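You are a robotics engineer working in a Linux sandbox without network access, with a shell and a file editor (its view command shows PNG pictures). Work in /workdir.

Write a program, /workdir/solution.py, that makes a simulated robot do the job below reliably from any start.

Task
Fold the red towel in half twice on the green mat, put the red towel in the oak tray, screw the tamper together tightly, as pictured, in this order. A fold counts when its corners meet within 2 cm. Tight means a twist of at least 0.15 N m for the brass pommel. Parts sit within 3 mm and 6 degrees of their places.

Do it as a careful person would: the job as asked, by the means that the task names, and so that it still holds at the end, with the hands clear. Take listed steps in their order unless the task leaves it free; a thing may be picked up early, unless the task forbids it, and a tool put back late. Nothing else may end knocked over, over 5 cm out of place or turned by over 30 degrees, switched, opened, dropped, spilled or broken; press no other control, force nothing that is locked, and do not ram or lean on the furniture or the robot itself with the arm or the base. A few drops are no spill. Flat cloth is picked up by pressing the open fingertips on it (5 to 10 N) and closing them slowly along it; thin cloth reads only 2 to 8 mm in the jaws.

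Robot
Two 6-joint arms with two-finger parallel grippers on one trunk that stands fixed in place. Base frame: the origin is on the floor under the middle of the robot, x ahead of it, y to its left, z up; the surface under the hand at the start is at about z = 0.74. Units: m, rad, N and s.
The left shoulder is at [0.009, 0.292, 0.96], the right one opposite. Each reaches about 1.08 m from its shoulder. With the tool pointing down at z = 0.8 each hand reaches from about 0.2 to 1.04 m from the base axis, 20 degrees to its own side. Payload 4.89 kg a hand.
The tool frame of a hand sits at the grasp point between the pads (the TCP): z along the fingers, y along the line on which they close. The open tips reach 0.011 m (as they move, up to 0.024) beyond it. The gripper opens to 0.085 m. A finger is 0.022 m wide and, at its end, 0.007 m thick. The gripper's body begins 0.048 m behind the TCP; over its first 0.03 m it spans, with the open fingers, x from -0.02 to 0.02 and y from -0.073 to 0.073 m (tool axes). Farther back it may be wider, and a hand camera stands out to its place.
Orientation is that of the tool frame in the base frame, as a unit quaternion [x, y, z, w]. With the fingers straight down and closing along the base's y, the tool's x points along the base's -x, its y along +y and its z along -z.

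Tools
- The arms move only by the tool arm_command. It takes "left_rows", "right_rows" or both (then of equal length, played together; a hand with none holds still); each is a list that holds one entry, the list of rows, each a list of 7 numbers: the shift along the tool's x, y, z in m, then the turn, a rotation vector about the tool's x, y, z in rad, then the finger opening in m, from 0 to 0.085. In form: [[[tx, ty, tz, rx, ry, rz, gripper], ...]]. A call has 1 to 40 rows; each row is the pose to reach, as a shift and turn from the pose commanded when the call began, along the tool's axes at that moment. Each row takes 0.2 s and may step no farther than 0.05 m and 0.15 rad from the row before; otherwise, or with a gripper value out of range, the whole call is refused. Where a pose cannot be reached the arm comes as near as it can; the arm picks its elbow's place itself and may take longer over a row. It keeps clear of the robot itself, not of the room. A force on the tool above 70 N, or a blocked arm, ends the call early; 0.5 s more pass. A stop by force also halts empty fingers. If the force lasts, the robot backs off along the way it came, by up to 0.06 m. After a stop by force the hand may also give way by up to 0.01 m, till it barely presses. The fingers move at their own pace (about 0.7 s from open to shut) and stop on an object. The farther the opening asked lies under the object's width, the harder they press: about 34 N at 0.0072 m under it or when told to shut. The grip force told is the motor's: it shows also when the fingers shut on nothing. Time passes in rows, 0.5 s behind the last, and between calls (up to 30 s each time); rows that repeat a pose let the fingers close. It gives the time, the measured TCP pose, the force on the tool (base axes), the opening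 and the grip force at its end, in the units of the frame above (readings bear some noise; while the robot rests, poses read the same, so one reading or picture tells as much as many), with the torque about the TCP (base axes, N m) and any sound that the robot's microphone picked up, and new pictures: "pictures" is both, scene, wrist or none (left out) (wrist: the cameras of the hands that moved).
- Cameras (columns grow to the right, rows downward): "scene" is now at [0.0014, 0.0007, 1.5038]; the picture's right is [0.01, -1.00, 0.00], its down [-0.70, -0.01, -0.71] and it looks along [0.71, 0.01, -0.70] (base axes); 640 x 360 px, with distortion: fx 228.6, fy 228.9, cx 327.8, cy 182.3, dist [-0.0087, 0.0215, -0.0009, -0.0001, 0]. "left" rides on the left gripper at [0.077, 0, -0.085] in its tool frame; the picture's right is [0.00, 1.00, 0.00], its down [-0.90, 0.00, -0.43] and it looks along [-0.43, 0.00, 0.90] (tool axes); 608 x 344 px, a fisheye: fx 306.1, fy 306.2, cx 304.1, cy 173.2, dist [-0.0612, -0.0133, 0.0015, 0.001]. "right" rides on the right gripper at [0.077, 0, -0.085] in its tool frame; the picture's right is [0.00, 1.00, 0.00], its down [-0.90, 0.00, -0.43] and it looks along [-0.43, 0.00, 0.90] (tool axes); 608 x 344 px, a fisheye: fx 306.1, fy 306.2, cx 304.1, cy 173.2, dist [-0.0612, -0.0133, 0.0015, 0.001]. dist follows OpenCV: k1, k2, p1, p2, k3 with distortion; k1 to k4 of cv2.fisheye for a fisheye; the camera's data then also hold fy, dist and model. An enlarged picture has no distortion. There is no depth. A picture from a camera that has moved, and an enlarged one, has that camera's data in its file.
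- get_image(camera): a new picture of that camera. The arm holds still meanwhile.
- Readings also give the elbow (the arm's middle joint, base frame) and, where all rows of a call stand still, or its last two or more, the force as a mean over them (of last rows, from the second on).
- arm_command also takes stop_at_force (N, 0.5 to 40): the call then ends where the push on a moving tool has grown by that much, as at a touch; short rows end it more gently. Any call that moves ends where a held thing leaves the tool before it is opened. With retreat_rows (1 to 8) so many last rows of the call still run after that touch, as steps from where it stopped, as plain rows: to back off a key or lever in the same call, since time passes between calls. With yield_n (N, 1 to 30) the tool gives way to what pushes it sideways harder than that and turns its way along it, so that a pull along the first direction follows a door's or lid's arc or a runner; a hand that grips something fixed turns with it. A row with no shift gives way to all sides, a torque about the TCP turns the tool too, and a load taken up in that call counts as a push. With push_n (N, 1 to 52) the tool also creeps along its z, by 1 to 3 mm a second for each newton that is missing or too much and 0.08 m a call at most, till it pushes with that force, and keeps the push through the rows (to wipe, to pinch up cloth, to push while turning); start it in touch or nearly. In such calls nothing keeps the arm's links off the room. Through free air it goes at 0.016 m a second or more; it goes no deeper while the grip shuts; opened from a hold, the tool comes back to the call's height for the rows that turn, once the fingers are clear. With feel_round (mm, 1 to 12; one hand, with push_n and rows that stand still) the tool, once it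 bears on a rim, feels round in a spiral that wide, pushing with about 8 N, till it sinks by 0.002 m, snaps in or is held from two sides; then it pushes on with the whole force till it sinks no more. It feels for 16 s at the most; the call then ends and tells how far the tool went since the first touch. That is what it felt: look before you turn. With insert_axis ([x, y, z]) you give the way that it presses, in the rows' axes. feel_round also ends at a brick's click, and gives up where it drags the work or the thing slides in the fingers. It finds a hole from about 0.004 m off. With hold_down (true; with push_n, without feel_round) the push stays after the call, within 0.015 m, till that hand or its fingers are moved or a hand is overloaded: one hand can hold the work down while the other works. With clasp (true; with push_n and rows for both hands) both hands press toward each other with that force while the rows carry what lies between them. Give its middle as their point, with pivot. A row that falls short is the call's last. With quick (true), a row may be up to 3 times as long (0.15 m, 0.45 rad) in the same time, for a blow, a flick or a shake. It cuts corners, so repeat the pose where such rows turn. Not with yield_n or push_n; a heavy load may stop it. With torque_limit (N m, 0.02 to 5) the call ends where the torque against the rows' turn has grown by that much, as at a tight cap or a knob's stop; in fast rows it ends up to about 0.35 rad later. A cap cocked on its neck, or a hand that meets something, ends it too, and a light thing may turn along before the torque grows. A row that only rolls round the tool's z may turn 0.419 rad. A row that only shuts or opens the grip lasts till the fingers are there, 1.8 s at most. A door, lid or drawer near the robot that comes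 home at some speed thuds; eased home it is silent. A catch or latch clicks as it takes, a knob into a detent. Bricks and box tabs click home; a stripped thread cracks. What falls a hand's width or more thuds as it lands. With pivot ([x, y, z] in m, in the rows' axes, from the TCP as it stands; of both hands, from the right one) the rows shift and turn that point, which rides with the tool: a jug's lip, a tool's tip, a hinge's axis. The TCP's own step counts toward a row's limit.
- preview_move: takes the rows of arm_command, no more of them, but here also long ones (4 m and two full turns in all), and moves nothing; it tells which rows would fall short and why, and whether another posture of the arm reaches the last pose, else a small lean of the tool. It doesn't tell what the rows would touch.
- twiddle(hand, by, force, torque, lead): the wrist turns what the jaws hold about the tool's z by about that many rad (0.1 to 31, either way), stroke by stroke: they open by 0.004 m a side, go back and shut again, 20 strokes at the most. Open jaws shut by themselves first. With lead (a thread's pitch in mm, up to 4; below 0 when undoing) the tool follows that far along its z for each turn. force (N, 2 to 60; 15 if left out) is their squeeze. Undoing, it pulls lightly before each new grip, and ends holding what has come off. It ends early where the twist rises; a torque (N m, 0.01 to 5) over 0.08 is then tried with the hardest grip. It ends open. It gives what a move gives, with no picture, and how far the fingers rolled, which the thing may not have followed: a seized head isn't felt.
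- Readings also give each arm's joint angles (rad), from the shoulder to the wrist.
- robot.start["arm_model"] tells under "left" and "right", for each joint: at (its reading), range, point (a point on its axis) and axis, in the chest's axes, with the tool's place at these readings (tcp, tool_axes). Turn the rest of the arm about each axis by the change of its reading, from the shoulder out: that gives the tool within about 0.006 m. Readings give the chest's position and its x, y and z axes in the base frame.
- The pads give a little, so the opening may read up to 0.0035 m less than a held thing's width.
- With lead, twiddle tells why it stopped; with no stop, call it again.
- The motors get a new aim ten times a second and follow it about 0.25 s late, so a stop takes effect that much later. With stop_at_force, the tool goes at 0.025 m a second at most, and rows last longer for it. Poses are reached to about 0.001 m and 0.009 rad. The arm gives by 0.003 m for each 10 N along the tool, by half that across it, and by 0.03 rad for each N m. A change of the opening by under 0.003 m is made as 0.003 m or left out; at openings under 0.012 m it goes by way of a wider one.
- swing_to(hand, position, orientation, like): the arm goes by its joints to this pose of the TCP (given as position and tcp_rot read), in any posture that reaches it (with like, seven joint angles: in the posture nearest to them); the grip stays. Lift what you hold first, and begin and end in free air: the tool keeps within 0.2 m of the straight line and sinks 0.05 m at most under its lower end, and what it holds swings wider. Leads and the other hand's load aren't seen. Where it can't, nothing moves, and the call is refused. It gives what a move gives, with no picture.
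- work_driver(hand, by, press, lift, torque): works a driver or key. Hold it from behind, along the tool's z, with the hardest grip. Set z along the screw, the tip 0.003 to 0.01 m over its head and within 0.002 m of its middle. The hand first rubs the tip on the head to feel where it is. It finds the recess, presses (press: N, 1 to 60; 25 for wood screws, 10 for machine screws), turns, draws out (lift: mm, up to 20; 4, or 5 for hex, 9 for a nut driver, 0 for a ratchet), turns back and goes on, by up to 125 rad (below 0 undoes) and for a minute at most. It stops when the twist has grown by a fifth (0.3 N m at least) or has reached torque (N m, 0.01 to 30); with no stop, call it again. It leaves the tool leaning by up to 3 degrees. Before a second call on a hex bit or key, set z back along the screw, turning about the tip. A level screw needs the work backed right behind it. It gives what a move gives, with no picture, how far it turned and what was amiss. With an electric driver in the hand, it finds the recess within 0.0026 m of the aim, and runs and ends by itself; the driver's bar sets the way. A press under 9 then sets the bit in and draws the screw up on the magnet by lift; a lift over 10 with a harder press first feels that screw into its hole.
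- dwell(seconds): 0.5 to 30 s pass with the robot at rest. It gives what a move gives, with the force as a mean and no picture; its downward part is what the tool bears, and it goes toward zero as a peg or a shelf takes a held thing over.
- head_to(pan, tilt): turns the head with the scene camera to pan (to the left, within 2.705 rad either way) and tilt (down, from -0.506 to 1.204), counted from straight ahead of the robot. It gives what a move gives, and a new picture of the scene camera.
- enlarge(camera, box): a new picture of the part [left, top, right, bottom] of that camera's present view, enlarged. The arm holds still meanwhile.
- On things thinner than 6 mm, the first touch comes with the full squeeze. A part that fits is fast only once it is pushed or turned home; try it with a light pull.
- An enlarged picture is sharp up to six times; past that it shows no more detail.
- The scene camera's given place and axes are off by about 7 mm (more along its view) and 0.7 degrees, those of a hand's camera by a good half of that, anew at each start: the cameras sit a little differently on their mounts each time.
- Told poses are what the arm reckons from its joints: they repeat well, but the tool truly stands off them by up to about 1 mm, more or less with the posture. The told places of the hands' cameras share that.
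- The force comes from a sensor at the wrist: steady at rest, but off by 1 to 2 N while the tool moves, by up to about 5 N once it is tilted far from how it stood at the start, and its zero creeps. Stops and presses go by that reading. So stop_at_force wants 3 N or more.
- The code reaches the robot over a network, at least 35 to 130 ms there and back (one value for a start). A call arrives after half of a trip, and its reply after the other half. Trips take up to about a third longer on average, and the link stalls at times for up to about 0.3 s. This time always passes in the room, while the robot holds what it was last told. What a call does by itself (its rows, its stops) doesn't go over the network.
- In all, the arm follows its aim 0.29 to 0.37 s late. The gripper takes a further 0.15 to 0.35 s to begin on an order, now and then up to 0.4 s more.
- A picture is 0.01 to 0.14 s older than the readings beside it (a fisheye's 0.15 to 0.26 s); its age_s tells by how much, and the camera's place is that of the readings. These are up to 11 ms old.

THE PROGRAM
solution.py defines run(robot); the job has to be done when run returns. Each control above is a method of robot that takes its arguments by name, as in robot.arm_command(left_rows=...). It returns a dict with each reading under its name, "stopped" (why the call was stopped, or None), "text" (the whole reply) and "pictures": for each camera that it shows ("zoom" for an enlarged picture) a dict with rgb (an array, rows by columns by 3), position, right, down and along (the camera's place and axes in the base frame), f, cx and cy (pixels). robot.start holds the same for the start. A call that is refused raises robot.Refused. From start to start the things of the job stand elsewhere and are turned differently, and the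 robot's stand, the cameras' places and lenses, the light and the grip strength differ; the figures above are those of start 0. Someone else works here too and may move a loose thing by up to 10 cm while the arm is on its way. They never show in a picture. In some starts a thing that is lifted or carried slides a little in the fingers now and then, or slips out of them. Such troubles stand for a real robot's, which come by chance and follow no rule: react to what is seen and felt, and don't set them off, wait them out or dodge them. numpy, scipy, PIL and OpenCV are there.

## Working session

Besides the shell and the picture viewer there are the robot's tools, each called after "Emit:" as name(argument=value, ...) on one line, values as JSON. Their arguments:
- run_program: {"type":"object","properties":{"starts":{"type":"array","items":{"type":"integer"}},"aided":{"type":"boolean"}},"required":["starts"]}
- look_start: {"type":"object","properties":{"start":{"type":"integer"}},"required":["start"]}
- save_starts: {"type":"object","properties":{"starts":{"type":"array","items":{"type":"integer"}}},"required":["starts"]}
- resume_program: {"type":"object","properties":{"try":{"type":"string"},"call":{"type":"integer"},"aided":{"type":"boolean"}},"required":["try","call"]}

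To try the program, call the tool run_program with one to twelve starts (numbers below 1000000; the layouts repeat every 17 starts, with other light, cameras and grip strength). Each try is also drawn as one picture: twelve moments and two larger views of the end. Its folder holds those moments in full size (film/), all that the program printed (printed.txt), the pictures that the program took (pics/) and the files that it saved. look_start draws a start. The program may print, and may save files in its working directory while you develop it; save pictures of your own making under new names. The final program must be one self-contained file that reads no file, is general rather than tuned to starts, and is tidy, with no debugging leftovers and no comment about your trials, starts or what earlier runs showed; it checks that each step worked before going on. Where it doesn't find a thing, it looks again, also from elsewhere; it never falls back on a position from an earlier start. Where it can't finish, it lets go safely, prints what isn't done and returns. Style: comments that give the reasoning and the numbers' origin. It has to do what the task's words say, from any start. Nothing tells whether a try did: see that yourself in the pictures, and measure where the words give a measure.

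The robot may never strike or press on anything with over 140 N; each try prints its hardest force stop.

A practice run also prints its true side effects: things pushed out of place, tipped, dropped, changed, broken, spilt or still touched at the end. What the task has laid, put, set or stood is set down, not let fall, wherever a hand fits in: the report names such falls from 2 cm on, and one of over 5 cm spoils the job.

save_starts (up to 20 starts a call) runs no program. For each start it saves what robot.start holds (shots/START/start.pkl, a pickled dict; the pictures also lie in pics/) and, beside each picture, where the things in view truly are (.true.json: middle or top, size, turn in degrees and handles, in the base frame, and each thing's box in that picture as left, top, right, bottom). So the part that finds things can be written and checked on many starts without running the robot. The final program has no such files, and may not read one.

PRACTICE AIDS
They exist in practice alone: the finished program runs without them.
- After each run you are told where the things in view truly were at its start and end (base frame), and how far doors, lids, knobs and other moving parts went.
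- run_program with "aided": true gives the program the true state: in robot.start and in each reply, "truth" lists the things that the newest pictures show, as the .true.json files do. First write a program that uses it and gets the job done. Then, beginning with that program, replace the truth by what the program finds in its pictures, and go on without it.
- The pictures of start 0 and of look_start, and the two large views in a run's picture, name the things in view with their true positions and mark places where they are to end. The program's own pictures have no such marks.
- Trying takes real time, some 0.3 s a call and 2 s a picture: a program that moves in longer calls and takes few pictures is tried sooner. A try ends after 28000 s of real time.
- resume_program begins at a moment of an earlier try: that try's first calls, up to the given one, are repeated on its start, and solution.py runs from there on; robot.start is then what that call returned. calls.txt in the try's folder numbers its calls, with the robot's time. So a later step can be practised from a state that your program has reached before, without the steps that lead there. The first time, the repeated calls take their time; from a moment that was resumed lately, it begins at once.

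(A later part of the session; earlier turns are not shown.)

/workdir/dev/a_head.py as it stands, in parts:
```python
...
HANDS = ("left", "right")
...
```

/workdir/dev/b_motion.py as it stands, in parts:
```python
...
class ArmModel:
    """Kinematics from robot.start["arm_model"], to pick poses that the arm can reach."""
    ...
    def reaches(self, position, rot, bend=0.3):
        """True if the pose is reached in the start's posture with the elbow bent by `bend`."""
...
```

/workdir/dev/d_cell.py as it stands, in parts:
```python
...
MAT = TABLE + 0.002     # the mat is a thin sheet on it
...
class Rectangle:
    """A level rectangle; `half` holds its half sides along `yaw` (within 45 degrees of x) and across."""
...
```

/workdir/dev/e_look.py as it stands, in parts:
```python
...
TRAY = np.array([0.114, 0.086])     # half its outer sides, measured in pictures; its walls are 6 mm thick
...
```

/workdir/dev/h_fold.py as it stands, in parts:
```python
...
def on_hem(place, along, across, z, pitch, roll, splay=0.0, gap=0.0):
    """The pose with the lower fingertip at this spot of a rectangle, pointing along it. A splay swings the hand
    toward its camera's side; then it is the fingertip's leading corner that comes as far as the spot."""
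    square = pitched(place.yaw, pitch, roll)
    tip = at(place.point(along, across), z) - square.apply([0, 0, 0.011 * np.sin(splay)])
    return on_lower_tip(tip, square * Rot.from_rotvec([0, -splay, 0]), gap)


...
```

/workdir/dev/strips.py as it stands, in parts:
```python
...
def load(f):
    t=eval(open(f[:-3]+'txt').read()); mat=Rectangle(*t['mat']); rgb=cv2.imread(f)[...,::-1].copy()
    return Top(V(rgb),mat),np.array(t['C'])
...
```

```bash
cd /workdir; cut -c1-360 runs/089_*/log.txt | head -70
```

```text
None
0.745 0.005 0 0.2 low 0.45 pre:..X under:..X clamp:..X hang:..X laid:..X over:.RX mid:.RX tray:..X out:..X
0.745 0.005 0.1 0.3 low 0.45 pre:..X under:..X clamp:..X hang:..X laid:..X over:.RX mid:.RX tray:.RX out:.RX
       pre left hand would fall short: row 9, 10, 15, 16, 17, 18, 19, 20, 21, 22 (row 9: the arm would meet the other arm; short by 0.007 m and 0.087 rad; another posture of the arm reaches the last pose) right hand would fall short: row 9, 10, 19, 20, 21, 22 (row 9: the arm would meet the other arm; short by 0.006 m and 0.07 rad; another 
       under left hand would fall short: row 8, 9, 15, 16, 17, 18, 19, 20, 21 (row 8: the arm would meet the other arm; short by 0.008 m and 0.087 rad; another posture of the arm reaches the last pose) right hand would fall short: row 8, 9, 19, 20, 21 (row 8: the arm would meet the other arm; short by 0.012 m and 0.105 rad; another posture o
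       clamp left hand would fall short: row 8, 9, 15, 16, 17, 18, 19, 20, 21 (row 8: the arm would meet the other arm; short by 0.009 m and 0.105 rad; another posture of the arm reaches the last pose) right hand would fall short: row 8, 9, 18, 19, 20, 21 (row 8: the arm would meet the other arm; short by 0.011 m and 0.105 rad; another postu
       hang left hand would fall short: row 12, 13, 14, 15, 16, 17, 18, 19, 20, 21, 22 (row 12: the arm would meet the other arm; short by 0.011 m and 0.122 rad; another posture of the arm reaches the last pose) right hand would fall short: row 12, 13, 16, 17, 18, 19, 20, 21, 22 (row 12: the arm would meet the other arm; short by 0.007 m an
       laid left hand would fall short: row 10, 11, 14, 15, 16, 17, 18, 19, 20, 21, 22 (row 10: the arm would meet the other arm; short by 0.003 m and 0.035 rad; another posture of the arm reaches the last pose) right hand would fall short: row 11, 17, 18, 19, 20, 21, 22 (row 11: the arm would meet the other arm; short by 0.007 m and 0.07 r
       over left hand would fall short: row 12, 13, 14, 15, 16, 17, 18, 19, 20, 21, 22 (row 12: joint 6 at its end (1 is at the shoulder); short by 0.012 m and 0.175 rad; another posture of the arm reaches the last pose) right hand would fall short: row 12, 13, 14, 15, 16, 17, 18, 19, 20, 21, 22 (row 12: the arm would meet the other arm; sh
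       mid left hand would fall short: row 12, 13, 14, 15, 16, 17, 18, 19, 20, 21, 22 (row 12: joint 6 at its end (1 is at the shoulder); short by 0.012 m and 0.175 rad; another posture of the arm reaches the last pose) right hand would fall short: row 12, 13, 14, 15, 16, 17, 18, 19, 20, 21, 22 (row 12: the arm would meet the other arm; sh
       tray left hand would fall short: row 11, 12, 13, 14, 15, 16, 17, 18, 19, 20, 21, 22 (row 11: the arm would meet the other arm; short by 0.006 m and 0.105 rad; another posture of the arm reaches the last pose) right hand would fall short: row 11, 12, 13, 19, 20, 21, 22 (row 11: the arm would meet the other arm; short by 0.026 m and 0.
       out left hand would fall short: row 12, 13, 14, 15, 16, 17, 18, 19, 20, 21, 22 (row 12: joint 6 at its end (1 is at the shoulder); short by 0.006 m and 0.175 rad; another posture of the arm reaches the last pose) right hand would fall short: row 12, 13, 18, 19, 20, 21, 22 (row 12: the arm would meet the other arm; short by 0.017 m a
0.745 0.005 0.2 0.4 low 0.45 pre:..X under:..X clamp:..X hang:..X laid:..X over:.RX mid:.RX tray:.RX out:.RX
0.745 0.005 0.3 0.5 low 0.45 pre:..X under:..X clamp:..X hang:..X laid:..X over:.RX mid:.RX tray:.RX out:.RX
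0.745 0.005 0.4 0.4 low 0.45 pre:..X under:..X clamp:..X hang:..X laid:..X over:.RX mid:.RX tray:.RX out:.RX
       pre left hand would fall short: row 17, 18, 19, 20, 21 (row 17: joint 6 at its end (1 is at the shoulder); short by 0.01 m and 0.157 rad; another posture of the arm reaches the last pose) right hand would fall short: row 19, 20, 21 (row 19: joint 6 at its end (1 is at the shoulder); short by 0.008 m and 0.105 rad; another posture of
       under left hand would fall short: row 16, 17, 18, 19, 20 (row 16: joint 6 at its end (1 is at the shoulder); short by 0.003 m and 0.035 rad; another posture of the arm reaches the last pose) right hand would fall short: row 19, 20 (row 19: joint 6 at its end (1 is at the shoulder); short by 0.013 m and 0.14 rad; another posture of the
       clamp left hand would fall short: row 16, 17, 18, 19, 20 (row 16: joint 6 at its end (1 is at the shoulder); short by 0.008 m and 0.105 rad; another posture of the arm reaches the last pose) right hand would fall short: row 18, 19, 20 (row 18: joint 6 at its end (1 is at the shoulder); short by 0.004 m and 0.052 rad; another posture o
       hang left hand would fall short: row 10, 11, 14, 15, 16, 17, 18, 19, 20, 21 (row 10: the arm would meet the other arm; short by 0.009 m and 0.105 rad; another posture of the arm reaches the last pose) right hand would fall short: row 10, 11, 16, 17, 18, 19, 20, 21 (row 10: the arm would meet the other arm; short by 0.005 m and 0.052 
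       laid left hand would fall short: row 9, 10, 15, 16, 17, 18, 19, 20, 21 (row 9: the arm would meet the other arm; short by 0.007 m and 0.07 rad; another posture of the arm reaches the last pose) right hand would fall short: row 9, 10, 17, 18, 19, 20, 21 (row 9: the arm would meet the other arm; short by 0.004 m and 0.035 rad; another 
       over left hand would fall short: row 10, 11, 12, 13, 14, 15, 16, 17, 18, 19, 20, 21 (row 10: the arm would meet the other arm; short by 0.004 m and 0.052 rad; another posture of the arm reaches the last pose) right hand would fall short: row 10, 11, 12, 13, 14, 15, 16, 17, 18, 19, 20, 21 (row 10: the arm would meet the other arm; sho
       mid left hand would fall short: row 11, 12, 13, 14, 15, 16, 17, 18, 19, 20, 21 (row 11: the arm would meet the other arm; short by 0.01 m and 0.122 rad; another posture of the arm reaches the last pose) right hand would fall short: row 10, 11, 12, 13, 14, 15, 16, 17, 18, 19, 20, 21 (row 10: the arm would meet the other arm; short by
       tray left hand would fall short: row 10, 13, 14, 15, 16, 17, 18, 19, 20, 21 (row 10: the arm would meet the other arm; short by 0.008 m and 0.122 rad; another posture of the arm reaches the last pose) right hand would fall short: row 9, 10, 16, 17, 18, 19, 20, 21 (row 9: the arm would meet the other arm; short by 0.012 m and 0.07 rad
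       out left hand would fall short: row 10, 11, 12, 13, 14, 15, 16, 17, 18, 19, 20, 21 (row 10: the arm would meet the other arm; short by 0.001 m and 0.052 rad; another posture of the arm reaches the last pose) right hand would fall short: row 10, 11, 16, 17, 18, 19, 20, 21 (row 10: the arm would meet the other arm; short by 0.013 m an
0.745 0.005 0.5 0.5 low 0.45 pre:..X under:..X clamp:..X hang:..X laid:..X over:.RX mid:.RX tray:.RX out:.RX
0.745 0.005 0.7 0.7 low 0.8 pre:..X under:..X clamp:..X hang:.RX laid:..X over:.RX mid:.RX tray:.RX out:.RX
0.745 -0.095 0 0.2 low 0.45 pre:..X under:..X clamp:..X hang:..X laid:..X over:.RX mid:.RX tray:..X out:..X
0.745 -0.095 0.1 0.3 low 0.45 pre:..X under:..X clamp:..X hang:..X laid:..X over:.RX mid:.RX tray:..X out:..X
       pre left hand would fall short: row 9, 10, 16, 17, 18, 19, 20, 21, 22 (row 9: the arm would meet the other arm; short by 0.01 m and 0.087 rad; another posture of the arm reaches the last pose) right hand would fall short: row 9, 10, 18, 19, 20, 21, 22 (row 9: the arm would meet the other arm; short by 0.005 m and 0.07 rad; another p
       under left hand would fall short: row 8, 9, 16, 17, 18, 19, 20, 21 (row 8: the arm would meet the other arm; short by 0.017 m and 0.14 rad; another posture of the arm reaches the last pose) right hand would fall short: row 8, 9, 18, 19, 20, 21 (row 8: the arm would meet the other arm; short by 0.006 m and 0.07 rad; another posture of 
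       clamp left hand would fall short: row 8, 9, 16, 17, 18, 19, 20, 21 (row 8: the arm would meet the other arm; short by 0.017 m and 0.14 rad; another posture of the arm reaches the last pose) right hand would fall short: row 8, 9, 18, 19, 20, 21 (row 8: the arm would meet the other arm; short by 0.005 m and 0.052 rad; another posture of
       hang left hand would fall short: row 12, 13, 14, 15, 16, 17, 18, 19, 20, 21, 22 (row 12: the arm would meet the other arm; short by 0.013 m and 0.105 rad; another posture of the arm reaches the last pose) right hand would fall short: row 12, 13, 15, 16, 17, 18, 19, 20, 21, 22 (row 12: the arm would meet the other arm; short by 0.005 
       laid left hand would fall short: row 10, 11, 15, 16, 17, 18, 19, 20, 21, 22 (row 10: the arm would meet the other arm; short by 0.004 m and 0.035 rad; another posture of the arm reaches the last pose) right hand would fall short: row 11, 16, 17, 18, 19, 20, 21, 22 (row 11: the arm would meet the other arm; short by 0.006 m and 0.07 r
       over left hand would fall short: row 12, 13, 14, 15, 16, 17, 18, 19, 20, 21, 22 (row 12: the arm would meet the other arm; short by 0.011 m and 0.14 rad; another posture of the arm reaches the last pose) right hand would fall short: row 12, 13, 14, 15, 16, 17, 18, 19, 20, 21, 22 (row 12: the arm would meet the other arm; short by 0.0
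       mid left hand would fall short: row 12, 13, 14, 15, 16, 17, 18, 19, 20, 21, 22 (row 12: the arm would meet the other arm; short by 0.01 m and 0.14 rad; another posture of the arm reaches the last pose) right hand would fall short: row 12, 13, 15, 16, 17, 18, 19, 20, 21, 22 (row 12: the arm would meet the other arm; short by 0.01 m a
       tray left hand would fall short: row 11, 13, 14, 15, 16, 17, 18, 19, 20, 21, 22 (row 11: the arm would meet the other arm; short by 0.008 m and 0.14 rad; another posture of the arm reaches the last pose) right hand would fall short: row 11, 18, 19, 20, 21, 22 (row 11: the arm would meet the other arm; short by 0.011 m and 0.07 rad; n
       out left hand would fall short: row 12, 13, 14, 15, 16, 17, 18, 19, 20, 21, 22 (row 12: joint 6 at its end (1 is at the shoulder); short by 0.002 m and 0.07 rad; another posture of the arm reaches the last pose) right hand would fall short: row 12, 13, 18, 19, 20, 21, 22 (row 12: the arm would meet the other arm; short by 0.011 m an
0.745 -0.095 0.2 0.4 low 0.45 pre:..X under:..X clamp:..X hang:..X laid:..X over:.RX mid:.RX tray:..X out:..X
0.745 -0.095 0.3 0.5 low 0.45 pre:..X under:..X clamp:..X hang:..X laid:..X over:.RX mid:.RX tray:..X out:..X
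0.745 -0.095 0.4 0.4 low 0.45 pre:..X under:..X clamp:..X hang:..X laid:..X over:.RX mid:.RX tray:..X out:..X
       pre left hand would fall short: row 18, 19, 20, 21 (row 18: joint 6 at its end (1 is at the shoulder); short by 0.012 m and 0.122 rad; another posture of the arm reaches the last pose) right hand would fall short: row 18, 19, 20, 21 (row 18: joint 6 at its end (1 is at the shoulder); short by 0.005 m and 0.087 rad; another posture o
       under left hand would fall short: row 18, 19, 20 (row 18: joint 6 at its end (1 is at the shoulder); short by 0.017 m and 0.14 rad; another posture of the arm reaches the last pose) right hand would fall short: row 18, 19, 20 (row 18: joint 6 at its end (1 is at the shoulder); short by 0.01 m and 0.122 rad; another posture of the arm 
       clamp left hand would fall short: row 7, 8, 17, 18, 19, 20 (row 7: the arm would meet the other arm; short by 0.007 m and 0.052 rad; another posture of the arm reaches the last pose) right hand would fall short: row 7, 8, 18, 19, 20 (row 7: the arm would meet the other arm; short by 0.003 m and 0.035 rad; another posture of the arm re
       hang left hand would fall short: row 10, 11, 15, 16, 17, 18, 19, 20, 21 (row 10: the arm would meet the other arm; short by 0.011 m and 0.087 rad; another posture of the arm reaches the last pose) right hand would fall short: row 10, 11, 15, 16, 17, 18, 19, 20, 21 (row 10: the arm would meet the other arm; short by 0.004 m and 0.052 
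       laid left hand would fall short: row 9, 10, 16, 17, 18, 19, 20, 21 (row 9: the arm would meet the other arm; short by 0.008 m and 0.07 rad; another posture of the arm reaches the last pose) right hand would fall short: row 9, 10, 16, 17, 18, 19, 20, 21 (row 9: the arm would meet the other arm; short by 0.003 m and 0.052 rad; another 
       over left hand would fall short: row 10, 11, 13, 14, 15, 16, 17, 18, 19, 20, 21 (row 10: the arm would meet the other arm; short by 0.004 m and 0.052 rad; another posture of the arm reaches the last pose) right hand would fall short: row 10, 11, 12, 13, 14, 15, 16, 17, 18, 19, 20, 21 (row 10: the arm would meet the other arm; short b
       mid left hand would fall short: row 10, 11, 13, 14, 15, 16, 17, 18, 19, 20, 21 (row 10: the arm would meet the other arm; short by 0.004 m and 0.052 rad; another posture of the arm reaches the last pose) right hand would fall short: row 10, 11, 13, 14, 15, 16, 17, 18, 19, 20, 21 (row 10: the arm would meet the other arm; short by 0.
       tray left hand would fall short: row 9, 10, 14, 15, 16, 17, 18, 19, 20, 21 (row 9: the arm would meet the other arm; short by 0.005 m and 0.087 rad; another posture of the arm reaches the last pose) right hand would fall short: row 9, 10, 18, 19, 20, 21 (row 9: the arm would meet the other arm; short by 0.007 m and 0.052 rad; no clea
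       out left hand would fall short: row 10, 11, 13, 14, 15, 16, 17, 18, 19, 20, 21 (row 10: the arm would meet the other arm; short by 0.002 m and 0.052 rad; another posture of the arm reaches the last pose) right hand would fall short: row 10, 11, 17, 18, 19, 20, 21 (row 10: the arm would meet the other arm; short by 0.01 m and 0.07 ra
0.745 -0.095 0.5 0.5 low 0.45 pre:..X under:..X clamp:..X hang:..X laid:..X over:.RX mid:.RX tray:..X out:..X
0.745 -0.095 0.7 0.7 low 0.55 pre:..X under:..X clamp:..X hang:..X laid:..X over:.RX mid:.RX tray:.RX out:.RX
0.845 0.005 0 0.2 low 0.45 pre:..X under:..X clamp:..X hang:.RX laid:..X over:.RX mid:.RX tray:.RX out:.RX
0.845 0.005 0.1 0.3 low 0.45 pre:..X under:..X clamp:..X hang:.RX laid:..X over:.RX mid:.RX tray:.RX out:.RX
       pre left hand would fall short: row 9, 10, 15, 16, 17, 18, 19, 20, 21, 22 (row 9: the arm would meet the other arm; short by 0.007 m and 0.087 rad; another posture of the arm reaches the last pose) right hand would fall short: row 9, 10, 18, 19, 20, 21, 22 (row 9: the arm would meet the other arm; short by 0.005 m and 0.052 rad; ano
       under left hand would fall short: row 8, 9, 14, 15, 16, 17, 18, 19, 20, 21 (row 8: the arm would meet the other arm; short by 0.009 m and 0.087 rad; another posture of the arm reaches the last pose) right hand would fall short: row 8, 9, 18, 19, 20, 21 (row 8: the arm would meet the other arm; short by 0.012 m and 0.105 rad; another p
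       clamp left hand would fall short: row 8, 9, 14, 15, 16, 17, 18, 19, 20, 21 (row 8: the arm would meet the other arm; short by 0.009 m and 0.105 rad; another posture of the arm reaches the last pose) right hand would fall short: row 8, 9, 18, 19, 20, 21 (row 8: the arm would meet the other arm; short by 0.011 m and 0.105 rad; another p
       hang left hand would fall short: row 12, 13, 14, 15, 16, 17, 18, 19, 20, 21, 22 (row 12: the arm would meet the other arm; short by 0.013 m and 0.122 rad; another posture of the arm reaches the last pose) right hand would fall short: row 12, 13, 15, 16, 17, 18, 19, 20, 21, 22 (row 12: the arm would meet the other arm; short by 0.009 
       laid left hand would fall short: row 10, 11, 14, 15, 16, 17, 18, 19, 20, 21, 22 (row 10: the arm would meet the other arm; short by 0.003 m and 0.035 rad; another posture of the arm reaches the last pose) right hand would fall short: row 11, 17, 18, 19, 20, 21, 22 (row 11: the arm would meet the other arm; short by 0.008 m and 0.07 r
       over left hand would fall short: row 12, 13, 14, 15, 16, 17, 18, 19, 20, 21, 22 (row 12: joint 6 at its end (1 is at the shoulder); short by 0.017 m and 0.175 rad; another posture of the arm reaches the last pose) right hand would fall short: row 10, 11, 12, 13, 14, 15, 16, 17, 18, 19, 20, 21, 22 (row 10: joint 3 at its end (1 is at 
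       mid left hand would fall short: row 12, 13, 14, 15, 16, 17, 18, 19, 20, 21, 22 (row 12: joint 6 at its end (1 is at the shoulder); short by 0.017 m and 0.175 rad; another posture of the arm reaches the last pose) right hand would fall short: row 11, 12, 13, 14, 15, 16, 17, 18, 19, 20, 21, 22 (row 11: joint 3 at its end (1 is at the 
       tray left hand would fall short: row 11, 12, 13, 14, 15, 16, 17, 18, 19, 20, 21, 22 (row 11: the arm would meet the other arm; short by 0.006 m and 0.087 rad; another posture of the arm reaches the last pose) right hand would fall short: row 10, 11, 15, 16, 17, 18, 19, 20, 21, 22 (row 10: the arm would meet the other arm; short by 0.
       out left hand would fall short: row 12, 13, 14, 15, 16, 17, 18, 19, 20, 21, 22 (row 12: joint 6 at its end (1 is at the shoulder); short by 0.009 m and 0.175 rad; another posture of the arm reaches the last pose) right hand would fall short: row 12, 13, 15, 16, 17, 18, 19, 20, 21, 22 (row 12: the arm would meet the other arm; short 
0.845 0.005 0.2 0.4 low 0.45 pre:..X under:..X clamp:..X hang:.RX laid:..X over:.RX mid:.RX tray:.RX out:.RX
0.845 0.005 0.3 0.5 low 0.45 pre:..X under:..X clamp:..X hang:.RX laid:..X over:.RX mid:.RX tray:.RX out:.RX
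0.845 0.005 0.4 0.4 low 0.45 pre:..X under:..X clamp:..X hang:.RX laid:..X over:.RX mid:.RX tray:.RX out:.RX
       pre left hand would fall short: row 16, 17, 18, 19, 20, 21 (row 16: joint 6 at its end (1 is at the shoulder); short by 0.008 m and 0.122 rad; another posture of the arm reaches the last pose) right hand would fall short: row 18, 19, 20, 21 (row 18: joint 6 at its end (1 is at the shoulder); short by 0.005 m and 0.087 rad; another p
       under left hand would fall short: row 16, 17, 18, 19, 20 (row 16: joint 6 at its end (1 is at the shoulder); short by 0.014 m and 0.157 rad; another posture of the arm reaches the last pose) right hand would fall short: row 18, 19, 20 (row 18: joint 6 at its end (1 is at the shoulder); short by 0.013 m and 0.14 rad; another posture of
       clamp left hand would fall short: row 15, 16, 17, 18, 19, 20 (row 15: joint 6 at its end (1 is at the shoulder); short by 0.004 m and 0.052 rad; another posture of the arm reaches the last pose) right hand would fall short: row 18, 19, 20 (row 18: joint 6 at its end (1 is at the shoulder); short by 0.016 m and 0.175 rad; another postu
       hang left hand would fall short: row 10, 11, 14, 15, 16, 17, 18, 19, 20, 21 (row 10: the arm would meet the other arm; short by 0.011 m and 0.105 rad; another posture of the arm reaches the last pose) right hand would fall short: row 10, 11, 15, 16, 17, 18, 19, 20, 21 (row 10: the arm would meet the other arm; short by 0.006 m and 0.
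       laid left hand would fall short: row 9, 10, 15, 16, 17, 18, 19, 20, 21 (row 9: the arm would meet the other arm; short by 0.008 m and 0.07 rad; another posture of the arm reaches the last pose) right hand would fall short: row 9, 10, 16, 17, 18, 19, 20, 21 (row 9: the arm would meet the other arm; short by 0.004 m and 0.035 rad; anot
```

```bash
cd /workdir; ls shots | head -3; cat > /tmp/a.py <<'E'
import pickle,glob,json
exec(''.join(open(f'/workdir/dev/{f}').read() for f in ('a_head.py','dbg.py','b_motion.py','c_cam.py','d_cell.py','e_look.py','f_cloth.py','h_fold.py')))
st=pickle.load(open(sorted(glob.glob('/workdir/shots/*/start.pkl'))[0],'rb')); M={h:ArmModel(st['arm_model'][h],np.array(st['chest position'])) for h in HANDS}
for c in ((0.725,0.335),(0.775,0.306),(0.814,0.347),(0.842,0.336),(0.862,0.291)):
    tray=Rectangle(c,TRAY,0); out=[]
    for s in (0.3,0.5,0.7,0.9):
        r=''
        for al,h,p in ((0.08,0.2,1.1),(0.08,0.2,0.7),(0.08,0.2,0.4),(0.04,0.1,0.7),(-0.022,0.045,0.9),(-0.062,0.016,0.9)):
            r+='.' if M['right'].reaches(*on_hem(tray,al,-0.036,MAT+h,p,np.pi/2,s)[:2],0.15) else 'R'
        out.append(r)
    print(c,out)
E
python3 /tmp/a.py
```

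```text
0
1
10
(0.725, 0.335) ['R.....', '......', '......', '......']
(0.775, 0.306) ['R.....', '......', '......', '......']
(0.814, 0.347) ['RRR...', 'RRR...', 'R.....', 'RRR...']
(0.842, 0.336) ['RRRR..', 'RRR...', 'RRR...', 'RRR...']
(0.862, 0.291) ['RRR...', 'RR....', 'RR....', 'RRR...']
```

```bash
cd /workdir/dev; ls; cp old/v88/h_fold.py .; cat h_fold.py; cat go.sh; cat dbg.py | head -80
```

```text
a_head.py
accept.py
b_motion.py
base0.py
bias.py
blunt.py
c_cam.py
carry.py
carry2.py
cases.txt
claims
corners.py
cover.py
ctest.py
ctest2.py
ctest3.py
d_cell.py
dbg.py
droop.py
e_look.py
exp1.py
exp10.txt
exp11.txt
exp12.txt
exp13.txt
exp14.txt
exp15.txt
exp16.txt
exp17.txt
exp18.txt
exp19.txt
exp2.py
exp20.txt
exp3.txt
exp4.txt
exp5.txt
exp6.txt
exp7.txt
exp7_lib.txt
exp8.txt
exp8_lib.txt
exp9.txt
exp9_lib.txt
exputil.py
f_cloth.py
flops.py
g_spread.py
go.sh
h_fold.py
hooks.py
kin.py
ktest.py
looks.py
means.py
mont.py
near.py
off.py
old
outcomes.py
p_parts.py
pinches.py
plib.py
poltest.py
pred.py
ptest.py
ptest2.py
ptest3.py
ptest4.py
ptest5.py
ptop.py
ptop2.py
ptop3.py
ptray.py
q_tamper.py
reg10.py
reg11.py
reg12.py
reg13.py
reg14.py
reg15.py
reg16.py
reg17.py
reg18.py
reg19.py
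reg2.py
reg3.py
reg4.py
reg5.py
reg6.py
reg7.py
reg8.py
reg9.py
regress.py
rounds.py
short.py
show.sh
split.py
stage2.py
stages.py
strip.py
stripes.py
strips.py
t_lib.txt
tools.py
tops.py
truth.py
types.py_
variants.txt
vis0.py
weak.py
widths.py
x_common.txt
z_run.py
zz.txt


# ---------------------------------------------------------------------------- folding
#
# A pinch from above takes one layer only. So the first fold ends with the short hems standing out
# over the table's edge, where a hand can take all layers by their faces.

OVERHANG = np.array([0.024, 0.02])     # left and right: enough for a bite, too little to hang down
ADVANCE = 0.006     # how far the lower fingertip goes in over the table
INSET = 0.036       # of a hold on the hems from their corners: any nearer, and the hanging cloth buckles


def on_lower_tip(point, rot, gap):
    """The pose that puts the tip of the lower finger, on its inner face, at this point."""
    return point - rot.apply([0, -np.sign(rot.apply([0, 1, 0])[2]) * gap / 2, finger_reach(gap)]), rot, gap


def pitched(yaw, pitch, roll):
    """Fingers pointing toward `yaw` and `pitch` below level. At a roll of +-90 degrees they are one above
    the other, with the camera to their right or left."""
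    return Rot.from_rotvec(yaw * UP) * Rot.from_rotvec([0, pitch - np.pi / 2, 0]) * down(roll)


def flattest(arms, poses):
    """The least pitch at which the wrists can take these poses."""
    for pitch in np.arange(0.45, 1.0, 0.05):
        if all(arms.model[h].reaches(*pose[:2]) for both in poses(pitch) for h, pose in both.items()):
            break
    return pitch


def hem_ridges(cell, sheet, face):
    """The left hand at the middle of the far hem, the right at the near one. Where the far hand has to
    lean toward the robot to reach, the near one leans too, to make room for it."""
    axes = sheet.box.axes
    far, near = (Tip(np.mean([sheet.corners[end, h] for h in HANDS], 0) - end * 0.01 * axes[0], axes[1])
                 for end in (FAR, NEAR))
    left = Ridge(cell, "left", far, -axes[0], 0.04)
    for nod in max(left.nod - 0.07, 0) + np.arange(0, 0.25, 0.07):
        right = Ridge(cell, "right", near, -axes[0], 0.04, nod)
        if side_by_side(cell.arms, [left, right]):
            break
    # The ridges rise a little to the right of the jaws' middle, and aslant by the cloth's face and the hand's lean.
    slant = -0.0004 + 0.0008 * face + 0.0033 * left.nod
    for ridge, end in ((left, FAR), (right, NEAR)):
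        ridge.edge, ridge.shift = ridge.edge + (0.0016 - end * slant) * axes[1], -end * 0.005 * axes[0]
    return [left, right]


def hem_places(cell, across):
    """Where the towel's near hem lies, as the mat's `along`, at these places. The head sees the hem and the
    mat's front rim in one picture, so its own error drops out."""
    mat = cell.mat
    along, columns = np.arange(-0.04, 0.09, 0.001) - mat.half[0], np.linspace(*across, 40)
    points = np.concatenate([mat.point(along[:, None], columns), np.full((len(along), 40, 1), MAT)], -1)
    u, v = cell.head_view().pixels(points).mean((0, 1)).astype(int).tolist()
    rgb = cell.head_view([u - 48, v - 27, u + 48, v + 27]).sample(points)
    SAVE('hem', cv2.resize(rgb, (240, 130)))
    gaps = is_green(rgb).sum(0) * 0.001
    return stats.siegelslopes(gaps, columns)[0] * (across - np.mean(across)) + np.median(gaps) - mat.half[0]


def fold_hanging(cell, sheet, face):
    """Lifts the towel by the middles of its long hems, so that its halves hang together, turns it to face
    the robot, and draws it onto the mat. Then lays it again with the short hems just over the table's edge."""
    arms, mat, ridges = cell.arms, cell.mat, hem_ridges(cell, sheet, face)
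    LOG('  ridges', [(float(round(p.yaw, 2)), float(round(p.nod, 2))) for p in ridges])
    if any(seen.edge_near(p.edge) is None for p, seen in zip(ridges, hover(cell, ridges))):
        raise Mishap("the towel is not where it was")
    if not catch(arms, ridges, 0.0009):
        raise Mishap("the towel's hems were not caught")
    half, (along, across) = span(arms) / 2, mat.local((fingertips(arms, "left") + fingertips(arms, "right")) / 2)

    def hands(along, height, across=0.02, turned=1.0):
        angle = sheet.box.yaw + turned * (mat.yaw + np.pi / 2 - sheet.box.yaw)
        spots = mat.point(along, across) + np.outer([half, -half], bearing(angle))
        return {p.hand: tip_pose(arms, p.hand, at(spot, MAT + height), p.yaw + angle - sheet.box.yaw)
                for p, spot in zip(ridges, spots)}

    def drape(end):
        """Down before the table and up over its edge, which combs the two layers out behind the hands."""
        carry(arms, hands(before, 0.2), hands(before, 0.1), hands(cell.front + 0.04, 0.045), hands(end - 0.03, 0.02),
              hands(end, 0.008), step=0.025, settle=1)

    before, end = cell.front - 0.04, 0.01 + LONG / 2 - mat.half[0]
    path = [{h: (arms.pos[h] + at(-0.01 * mat.axes[0], 0.08), None, None) for h in HANDS},
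            {h: (arms.pos[h] + at(-0.06 * mat.axes[0], 0.2), None, None) for h in HANDS},
            hands(-0.12, 0.22, across, 0.33), hands(-0.14, 0.22, turned=0.67), hands(-0.14, 0.22)]
    LOG('  free', arms.free(*path))
    carry(arms, *path, step=0.03)
    half += 0.012       # apart until the crease is taut
    carry(arms, hands(-0.14, 0.22), step=0.004, stop_at_force=3)
    half = span(arms) / 2 - 0.001
    TW(arms, 'taut')
    drape(end)
    TW(arms, 'on mat')
    lengths = np.clip(end - hem_places(cell, 0.02 + np.array([half, -half])), 0.13, 0.19)
    LOG('  lengths', lengths)
    carry(arms, hands(-0.01, 0.1), hands(cell.front + 0.05, 0.19), step=0.03)
    drape(cell.front - OVERHANG + lengths)
    TW(arms, 'laid')
    let_go(arms, HANDS)


def jaws_at_edge(cell, across, back, height, pitch, roll, gap=0.0):
    """The pose with the lower fingertip `back` before the table's edge, pointing at it."""
    mat = cell.mat
    return on_lower_tip(at(mat.point(cell.front - back, across), MAT + height), pitched(mat.yaw, pitch, roll), gap)


def clamp(cell, hand, across, roll):
    """Takes the overhanging hems by their faces: the lower finger goes in beneath them, rises along
    the table's edge to scoop up what droops, and slides in under them before the upper one shuts."""
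    arms = cell.arms

    def jaws(back, height, pitch, gap):
        return {hand: jaws_at_edge(cell, across, back, height, pitch, roll, gap)}

    low = flattest(arms, lambda pitch: [jaws(0.05, -0.03, pitch, 0.05), jaws(-ADVANCE, 0.007, pitch, 0)])
    LOG('  pitch', low)
    arms.arrive(jaws(0.06, 0.05, low + 0.2, 0.05))
    arms.follow(jaws(0.05, -0.03, low, 0.05), jaws(0.003, -0.03, low, 0.05), jaws(0.003, -0.004, low, 0.05), step=0.025)
    arms.follow(jaws(0.003, 0.007, low, 0.05), jaws(-ADVANCE, 0.007, low, 0.05), step=0.006)
    arms.follow(jaws(-ADVANCE, 0.007, low, 0), step=0.007, settle=5)
    TW(arms, 'clamped')
    return low


def fold_over(cell, strip, face):
    """Turns the right half over onto the left one. The right hand has the two corners by their faces, the left
    one the end of the first crease. They stay low, so that the cloth rolls over without a kink."""
    arms, mat, axes = cell.arms, cell.mat, strip.box.axes
    start, end = (mat.local(strip.corners[NEAR, h])[1] - SIDE[h] * INSET for h in ("right", "left"))
    # The half swings round as it rolls over if the strip is wedge-shaped, and to a side that depends on
    # which face of the cloth is up. The gains are measured.
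    end -= 0.002 + 0.44 * (strip.depths[0] - strip.depths[1]) + 0.0057 * face
    short = 0.0033 + 0.0012 * face
    LOG('  face', face, 'dd', strip.depths[0] - strip.depths[1], 'endoff', 0.002 + 0.44 * (strip.depths[0] - strip.depths[1]) + 0.0057 * face, 'short', short)
    pitch = clamp(cell, "right", start, -np.pi / 2)
    far = Pinch(cell, "left", Tip(strip.corners[FAR, "right"] - 0.012 * axes[0], axes[1]), axes[0], 0.034)
    LOG('  far', far.yaw, far.nod)
    arms.arrive({"left": far.pose(0.06)})
    if not catch(arms, [far]):
        raise Mishap("the far corner was not caught")
    held, upright = fingertips(arms, "left")[:2], arms.rot["left"]
    goal = strip.corners[FAR, "left"] - 0.012 * axes[0] - (far.depth - 0.007) * axes[1]

    def hands(k, height, turned, back=0.0, gap=0.0):
        lean = Rot.from_rotvec(-0.7 * k * at(axes[0], 0)) * Rot.from_rotvec(k * twist * UP) * upright
        spot = at(held + k * (goal - held) + back * axes[1], MAT + height + 0.4 * back)
        roll = (0.98 * turned - 0.5) * np.pi
        return {"right": jaws_at_edge(cell, start + k * (end - start), back - ADVANCE + short * k, height, pitch, roll, gap),
                "left": on_lower_tip(spot, lean, gap)}

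    for twist in np.arange(0, 0.6, 0.05):       # the left wrist is near the end of its roll
        if arms.model["left"].reaches(*hands(1, 0.08, 1, 0.06)["left"][:2]):
            break
    LOG('  twist', twist)
    path = [hands(*p) for p in ((0, 0.02, 0.1), (0.1, 0.04, 0.45), (0.3, 0.05, 0.85), (0.6, 0.045, 1), (0.85, 0.035, 1),
                                (1, 0.012, 1))]
    LOG('  free', arms.free(*path))
    carry(arms, *path, step=0.025, settle=1)
    TW(arms, 'over')
    arms.follow(hands(1, 0.012, 1, 0, 0.022), step=0.005, settle=2)
    TW(arms, 'open')
    arms.follow(hands(1, 0.012, 1, 0.04, 0.022), step=0.01)
    arms.follow(hands(1, 0.08, 1, 0.06, 0.022))
    TW(arms, 'free')
    iron(arms, [Pinch(cell, "left", Tip(strip.corners[FAR, "left"] - 0.015 * axes[0], -axes[1]), -axes[0])])


def carry_to_tray(cell, packet, tray):
    """Takes all four hems by their faces, draws the folded towel wholly onto the mat, and from there lays
    it in the tray. Hanging from its hems it keeps its folds; it lands with its first crease at the far end.
    The hold lies nearer to the corners than to the second crease, since loose corners would flop under."""
    arms, mat = cell.arms, cell.mat
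    across = mat.local(packet.corners[NEAR, "left"])[1] - INSET
    off = across - mat.local(packet.box.centre)[1]
    low = clamp(cell, "left", across, np.pi / 2)
    if not holds(arms, "left", 0.0033):     # four layers read 3.5 mm or more, and each makes 0.8 mm
        raise Mishap("not all four layers were caught")

    def hand(place, along, height, pitch, aside=-0.012, bank=0.0, gap=0):
        """A bank lowers the side with the corners."""
        rot = Rot.from_rotvec(-bank * at(place.axes[0], 0)) * pitched(place.yaw, pitch, np.pi / 2)
        floor = TRAY_FLOOR if place is tray else MAT
        return {"left": on_lower_tip(at(place.point(along, off + aside), floor + height), rot, gap)}

    def lay(place, *poses):
        """The hand drifts to the left on its way down, which draws out the sagging side with the second crease.
        The pitch keeps the lower knuckle off the table and the tray's rim."""
        carry(arms, *[hand(place, *pose) for pose in ((0.08, 0.16, 1.1), (0.04, 0.1, 1.0), *poses)], step=0.02, settle=1)
        TW(arms, 'laid')
        arms.follow(hand(place, *poses[-1], gap=0.02), step=0.012, settle=2)
        TW(arms, 'open')

    spot, landed = Rectangle(mat.point(-0.03, across - off), TRAY, mat.yaw), (-0.064, 0.014, 0.85, 0)
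    rise = [{"left": jaws_at_edge(cell, across, back, height, pitch, np.pi / 2)}
            for back, height, pitch in ((-ADVANCE, 0.022, low), (-0.02, 0.06, low), (-0.07, 0.14, 0.8))]
    carry(arms, *rise, hand(spot, 0.02, 0.22, 1.1), hand(spot, 0.08, 0.21, 1.1), step=0.025, settle=1)
    TW(arms, 'hangs')
    lay(spot, (-0.022, 0.045, 0.9, -0.005), landed)
    arms.follow(hand(spot, *landed), step=0.007, settle=4)
    TW(arms, 'shut')
    reply = carry(arms, hand(spot, -0.04, 0.12, 1.0), hand(spot, 0.03, 0.23, 1.1), hand(tray, 0.08, 0.23, 1.1),
                  step=0.025, settle=2, pictures="wrist")
    TW(arms, 'over tray')
    seen = fit_tray(cell.view("left", reply["pictures"]["left"]), tray.centre, 0.12)
    if seen and np.linalg.norm(seen.centre - tray.centre) > 0.012:      # somebody has moved it
        tray = seen
        carry(arms, hand(tray, 0.08, 0.23, 1.1), step=0.025, settle=2)
    # The last 2 cm go to the right with the corners on the tray's floor, which draws out the lowest one if it hangs down.
    lay(tray, (-0.022, 0.048, 0.9, 0.008, 0.15), (-0.058, 0.03, 0.9, 0.017, 0.28), (-0.063, 0.016, 0.9, 0.01, 0.28),
        (-0.061, 0.011, 0.9, -0.004, 0.28))
    arms.follow(hand(tray, -0.086, 0.036, 0.9, -0.003, 0.28, 0.02), hand(tray, -0.11, 0.12, 1.1, 0, 0.2, 0.02), step=0.015)
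    TW(arms, 'free')


def check_in_tray(cell):
    """Still a quarter of the open towel, and all of it within the tray's walls."""
    tray = find_tray(cell)
    top = Top(cell.view("left"), cell.mat, cell.mat.local(tray.centre)[1], tray)
    KEEP(cell, top)
    packet = Sheet(top)
    if not packet.measures(LONG / 2, SHORT / 2, 0.022) or tray.depth(top.outline).min() < 0.002:
        raise Mishap("the towel does not lie folded in the tray")
    return packet, tray


def smooth_top_corner(cell, packet, tray):
    """The jaws may have turned up the top layer's corner. The finger needs 1 cm beside it."""
    tip = packet.tip(NEAR, "left")
    tip.xy = tip.xy + tip.inward * max(0.016 - tray.depth(tip.xy), 0) * np.sqrt(2)
    pinch = Pinch(cell, "left", tip, -packet.box.axes[0])
    pinch.floor = TRAY_FLOOR + 0.003
    LOG('  room', tray.depth(tip.xy), pinch.yaw, pinch.nod)
    if np.isfinite(pinch.cost):
        iron(cell.arms, [pinch])


def fold_towel(cell):
    """Each stage is measured before the next; whatever went wrong, the towel is spread anew. Only the top layer
    and the silhouette show, so the limits lie well inside the 2 cm within which the corners have to meet."""
    random = np.random.default_rng(0)
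    for setbacks in itertools.count():
        sheet = spread(cell, random, setbacks)
        pattern = sheet.pattern()
        try:
            fold_hanging(cell, sheet, pattern.prod())
            strip = Sheet(look_down(cell, -0.1))
            if not strip.measures(LONG / 2, SHORT, 0.015) or np.ptp(strip.depths) > 0.008:
                raise Mishap("the first fold is askew")
            fold_over(cell, strip, pattern.prod())
            packet = Sheet(look_down(cell, -0.1))
            if (not packet.measures(LONG / 2, SHORT / 2, 0.015) or packet.top_layer_off(pattern) > 0.011
                    or packet.blunt[NEAR, "left"] > 0.014):
                raise Mishap("the second fold is askew")
            carry_to_tray(cell, packet, find_tray(cell))
            smooth_top_corner(cell, *check_in_tray(cell))
            if check_in_tray(cell)[0].top_layer_off(pattern) > 0.016:
                raise Mishap("the towel's layers have slid apart")
            TW(cell.arms, 'END')
            return
        except Mishap as mishap:
            put_down(cell, mishap)
#!/bin/bash
cd /workdir/dev; cat x_common.txt "$@" > zz.txt; cd ..; ./build.sh zz.txt
import time as _time, pickle as _pickle
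_T0=_time.time()
def LOG(*a):
    with open('log.txt','a') as f:
        f.write(' '.join(str(np.round(x,3).tolist()) if isinstance(x,(np.ndarray,float,np.floating)) else str(x) for x in a)+'\n')
_N=[0]
def SAVE(name,im):
    _N[0]+=1
    cv2.imwrite(f'd{_N[0]:03d}_{name}.jpg',im[...,::-1] if im.ndim==3 else im,[cv2.IMWRITE_JPEG_QUALITY,90])
_TRUTH={}
def TRUE(reply,name):
    for t in reply.get('truth',[]): _TRUTH[t['name']]=t
    return _TRUTH.get(name)
def TW(a,tag):
    t=TRUE(a.reply,'red towel'); C=t and np.array(t['own_corners'])
    d=[] if not t else np.round([1000*np.linalg.norm(C[i]-C[j]) for i,j in ((0,3),(1,2),(0,1),(2,3),(0,2),(1,3))]).astype(int).tolist()
    LOG(f"[{a.reply['clock']:.0f}s]",tag,*( (str(np.round(C*1000).astype(int).tolist()).replace(' ',''),t['lies_open'],str(d).replace(' ','')) if t else ()),'w',*[float(round(a.width(h)*1000,1)) for h in HANDS], 'STOP '+str(a.reply['stopped'])[:100] if a.reply['stopped'] else '',*(['tip',(fingertips(a,'left')*1000).astype(int)] if VAR.get('trace') else []))
    if 'short' in a.reply['text'] or 'out of reach' in a.reply['text']: LOG('    TEXT',[l[:200] for l in a.reply['text'].split('\n') if 'short' in l or 'reach' in l])
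    return C
def KEEP(cell,top):
    C=TW(cell.arms,'look'); SAVE('top',top.rgb)
    cv2.imwrite(f'k{_N[0]:03d}.png',top.rgb[...,::-1])
    with open(f'k{_N[0]:03d}.txt','w') as f: f.write(repr(dict(C=None if C is None else C.tolist(),mat=[cell.mat.centre.tolist(),cell.mat.half.tolist(),float(cell.mat.yaw)])))
    top.n=_N[0]
def AID(cell,tips):
    C=np.array(_TRUTH['red towel']['own_corners'])
    for t in tips: t.corner=float(np.linalg.norm(C[:,:2]-t.xy,axis=1).min()<0.012)
def MARK(top,tips,pinches):
    im=top.rgb.copy(); P=lambda xy: tuple(int(round(v)) for v in top.plan.to_cell(xy))
    cv2.drawContours(im,cv2.findContours(top.mask.astype(np.uint8),0,1)[0],-1,(255,255,0),1)
    for t in tips: cv2.circle(im,P(t.xy),int(3+5*max(t.corner,0)),(0,255,255),1)
    for p in pinches:
        cv2.line(im,P(p.edge),P(p.edge+p.inward*p.depth),(0,0,255),2)
    if 'red towel' in _TRUTH:
        for i,c in enumerate(_TRUTH['red towel']['own_corners']): cv2.putText(im,str(i),tuple(np.array(P(np.array(c)))+[-4,4]),0,0.45,(0,0,0),1)
    cv2.imwrite(f'd{top.n:03d}_top.jpg',im[...,::-1])
CAP=1000; VAR={'inset':{'left':0.012,'right':0.026},'splay':{'left':0.2,'right':0.4},'lay':[(0.08,0.16,1.1),(0.04,0.1,1.0),(-0.022,0.045,0.9),(-0.062,0.012,0.9)],'out':[(-0.086,0.036,0.9),(-0.11,0.12,1.1)]}
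```

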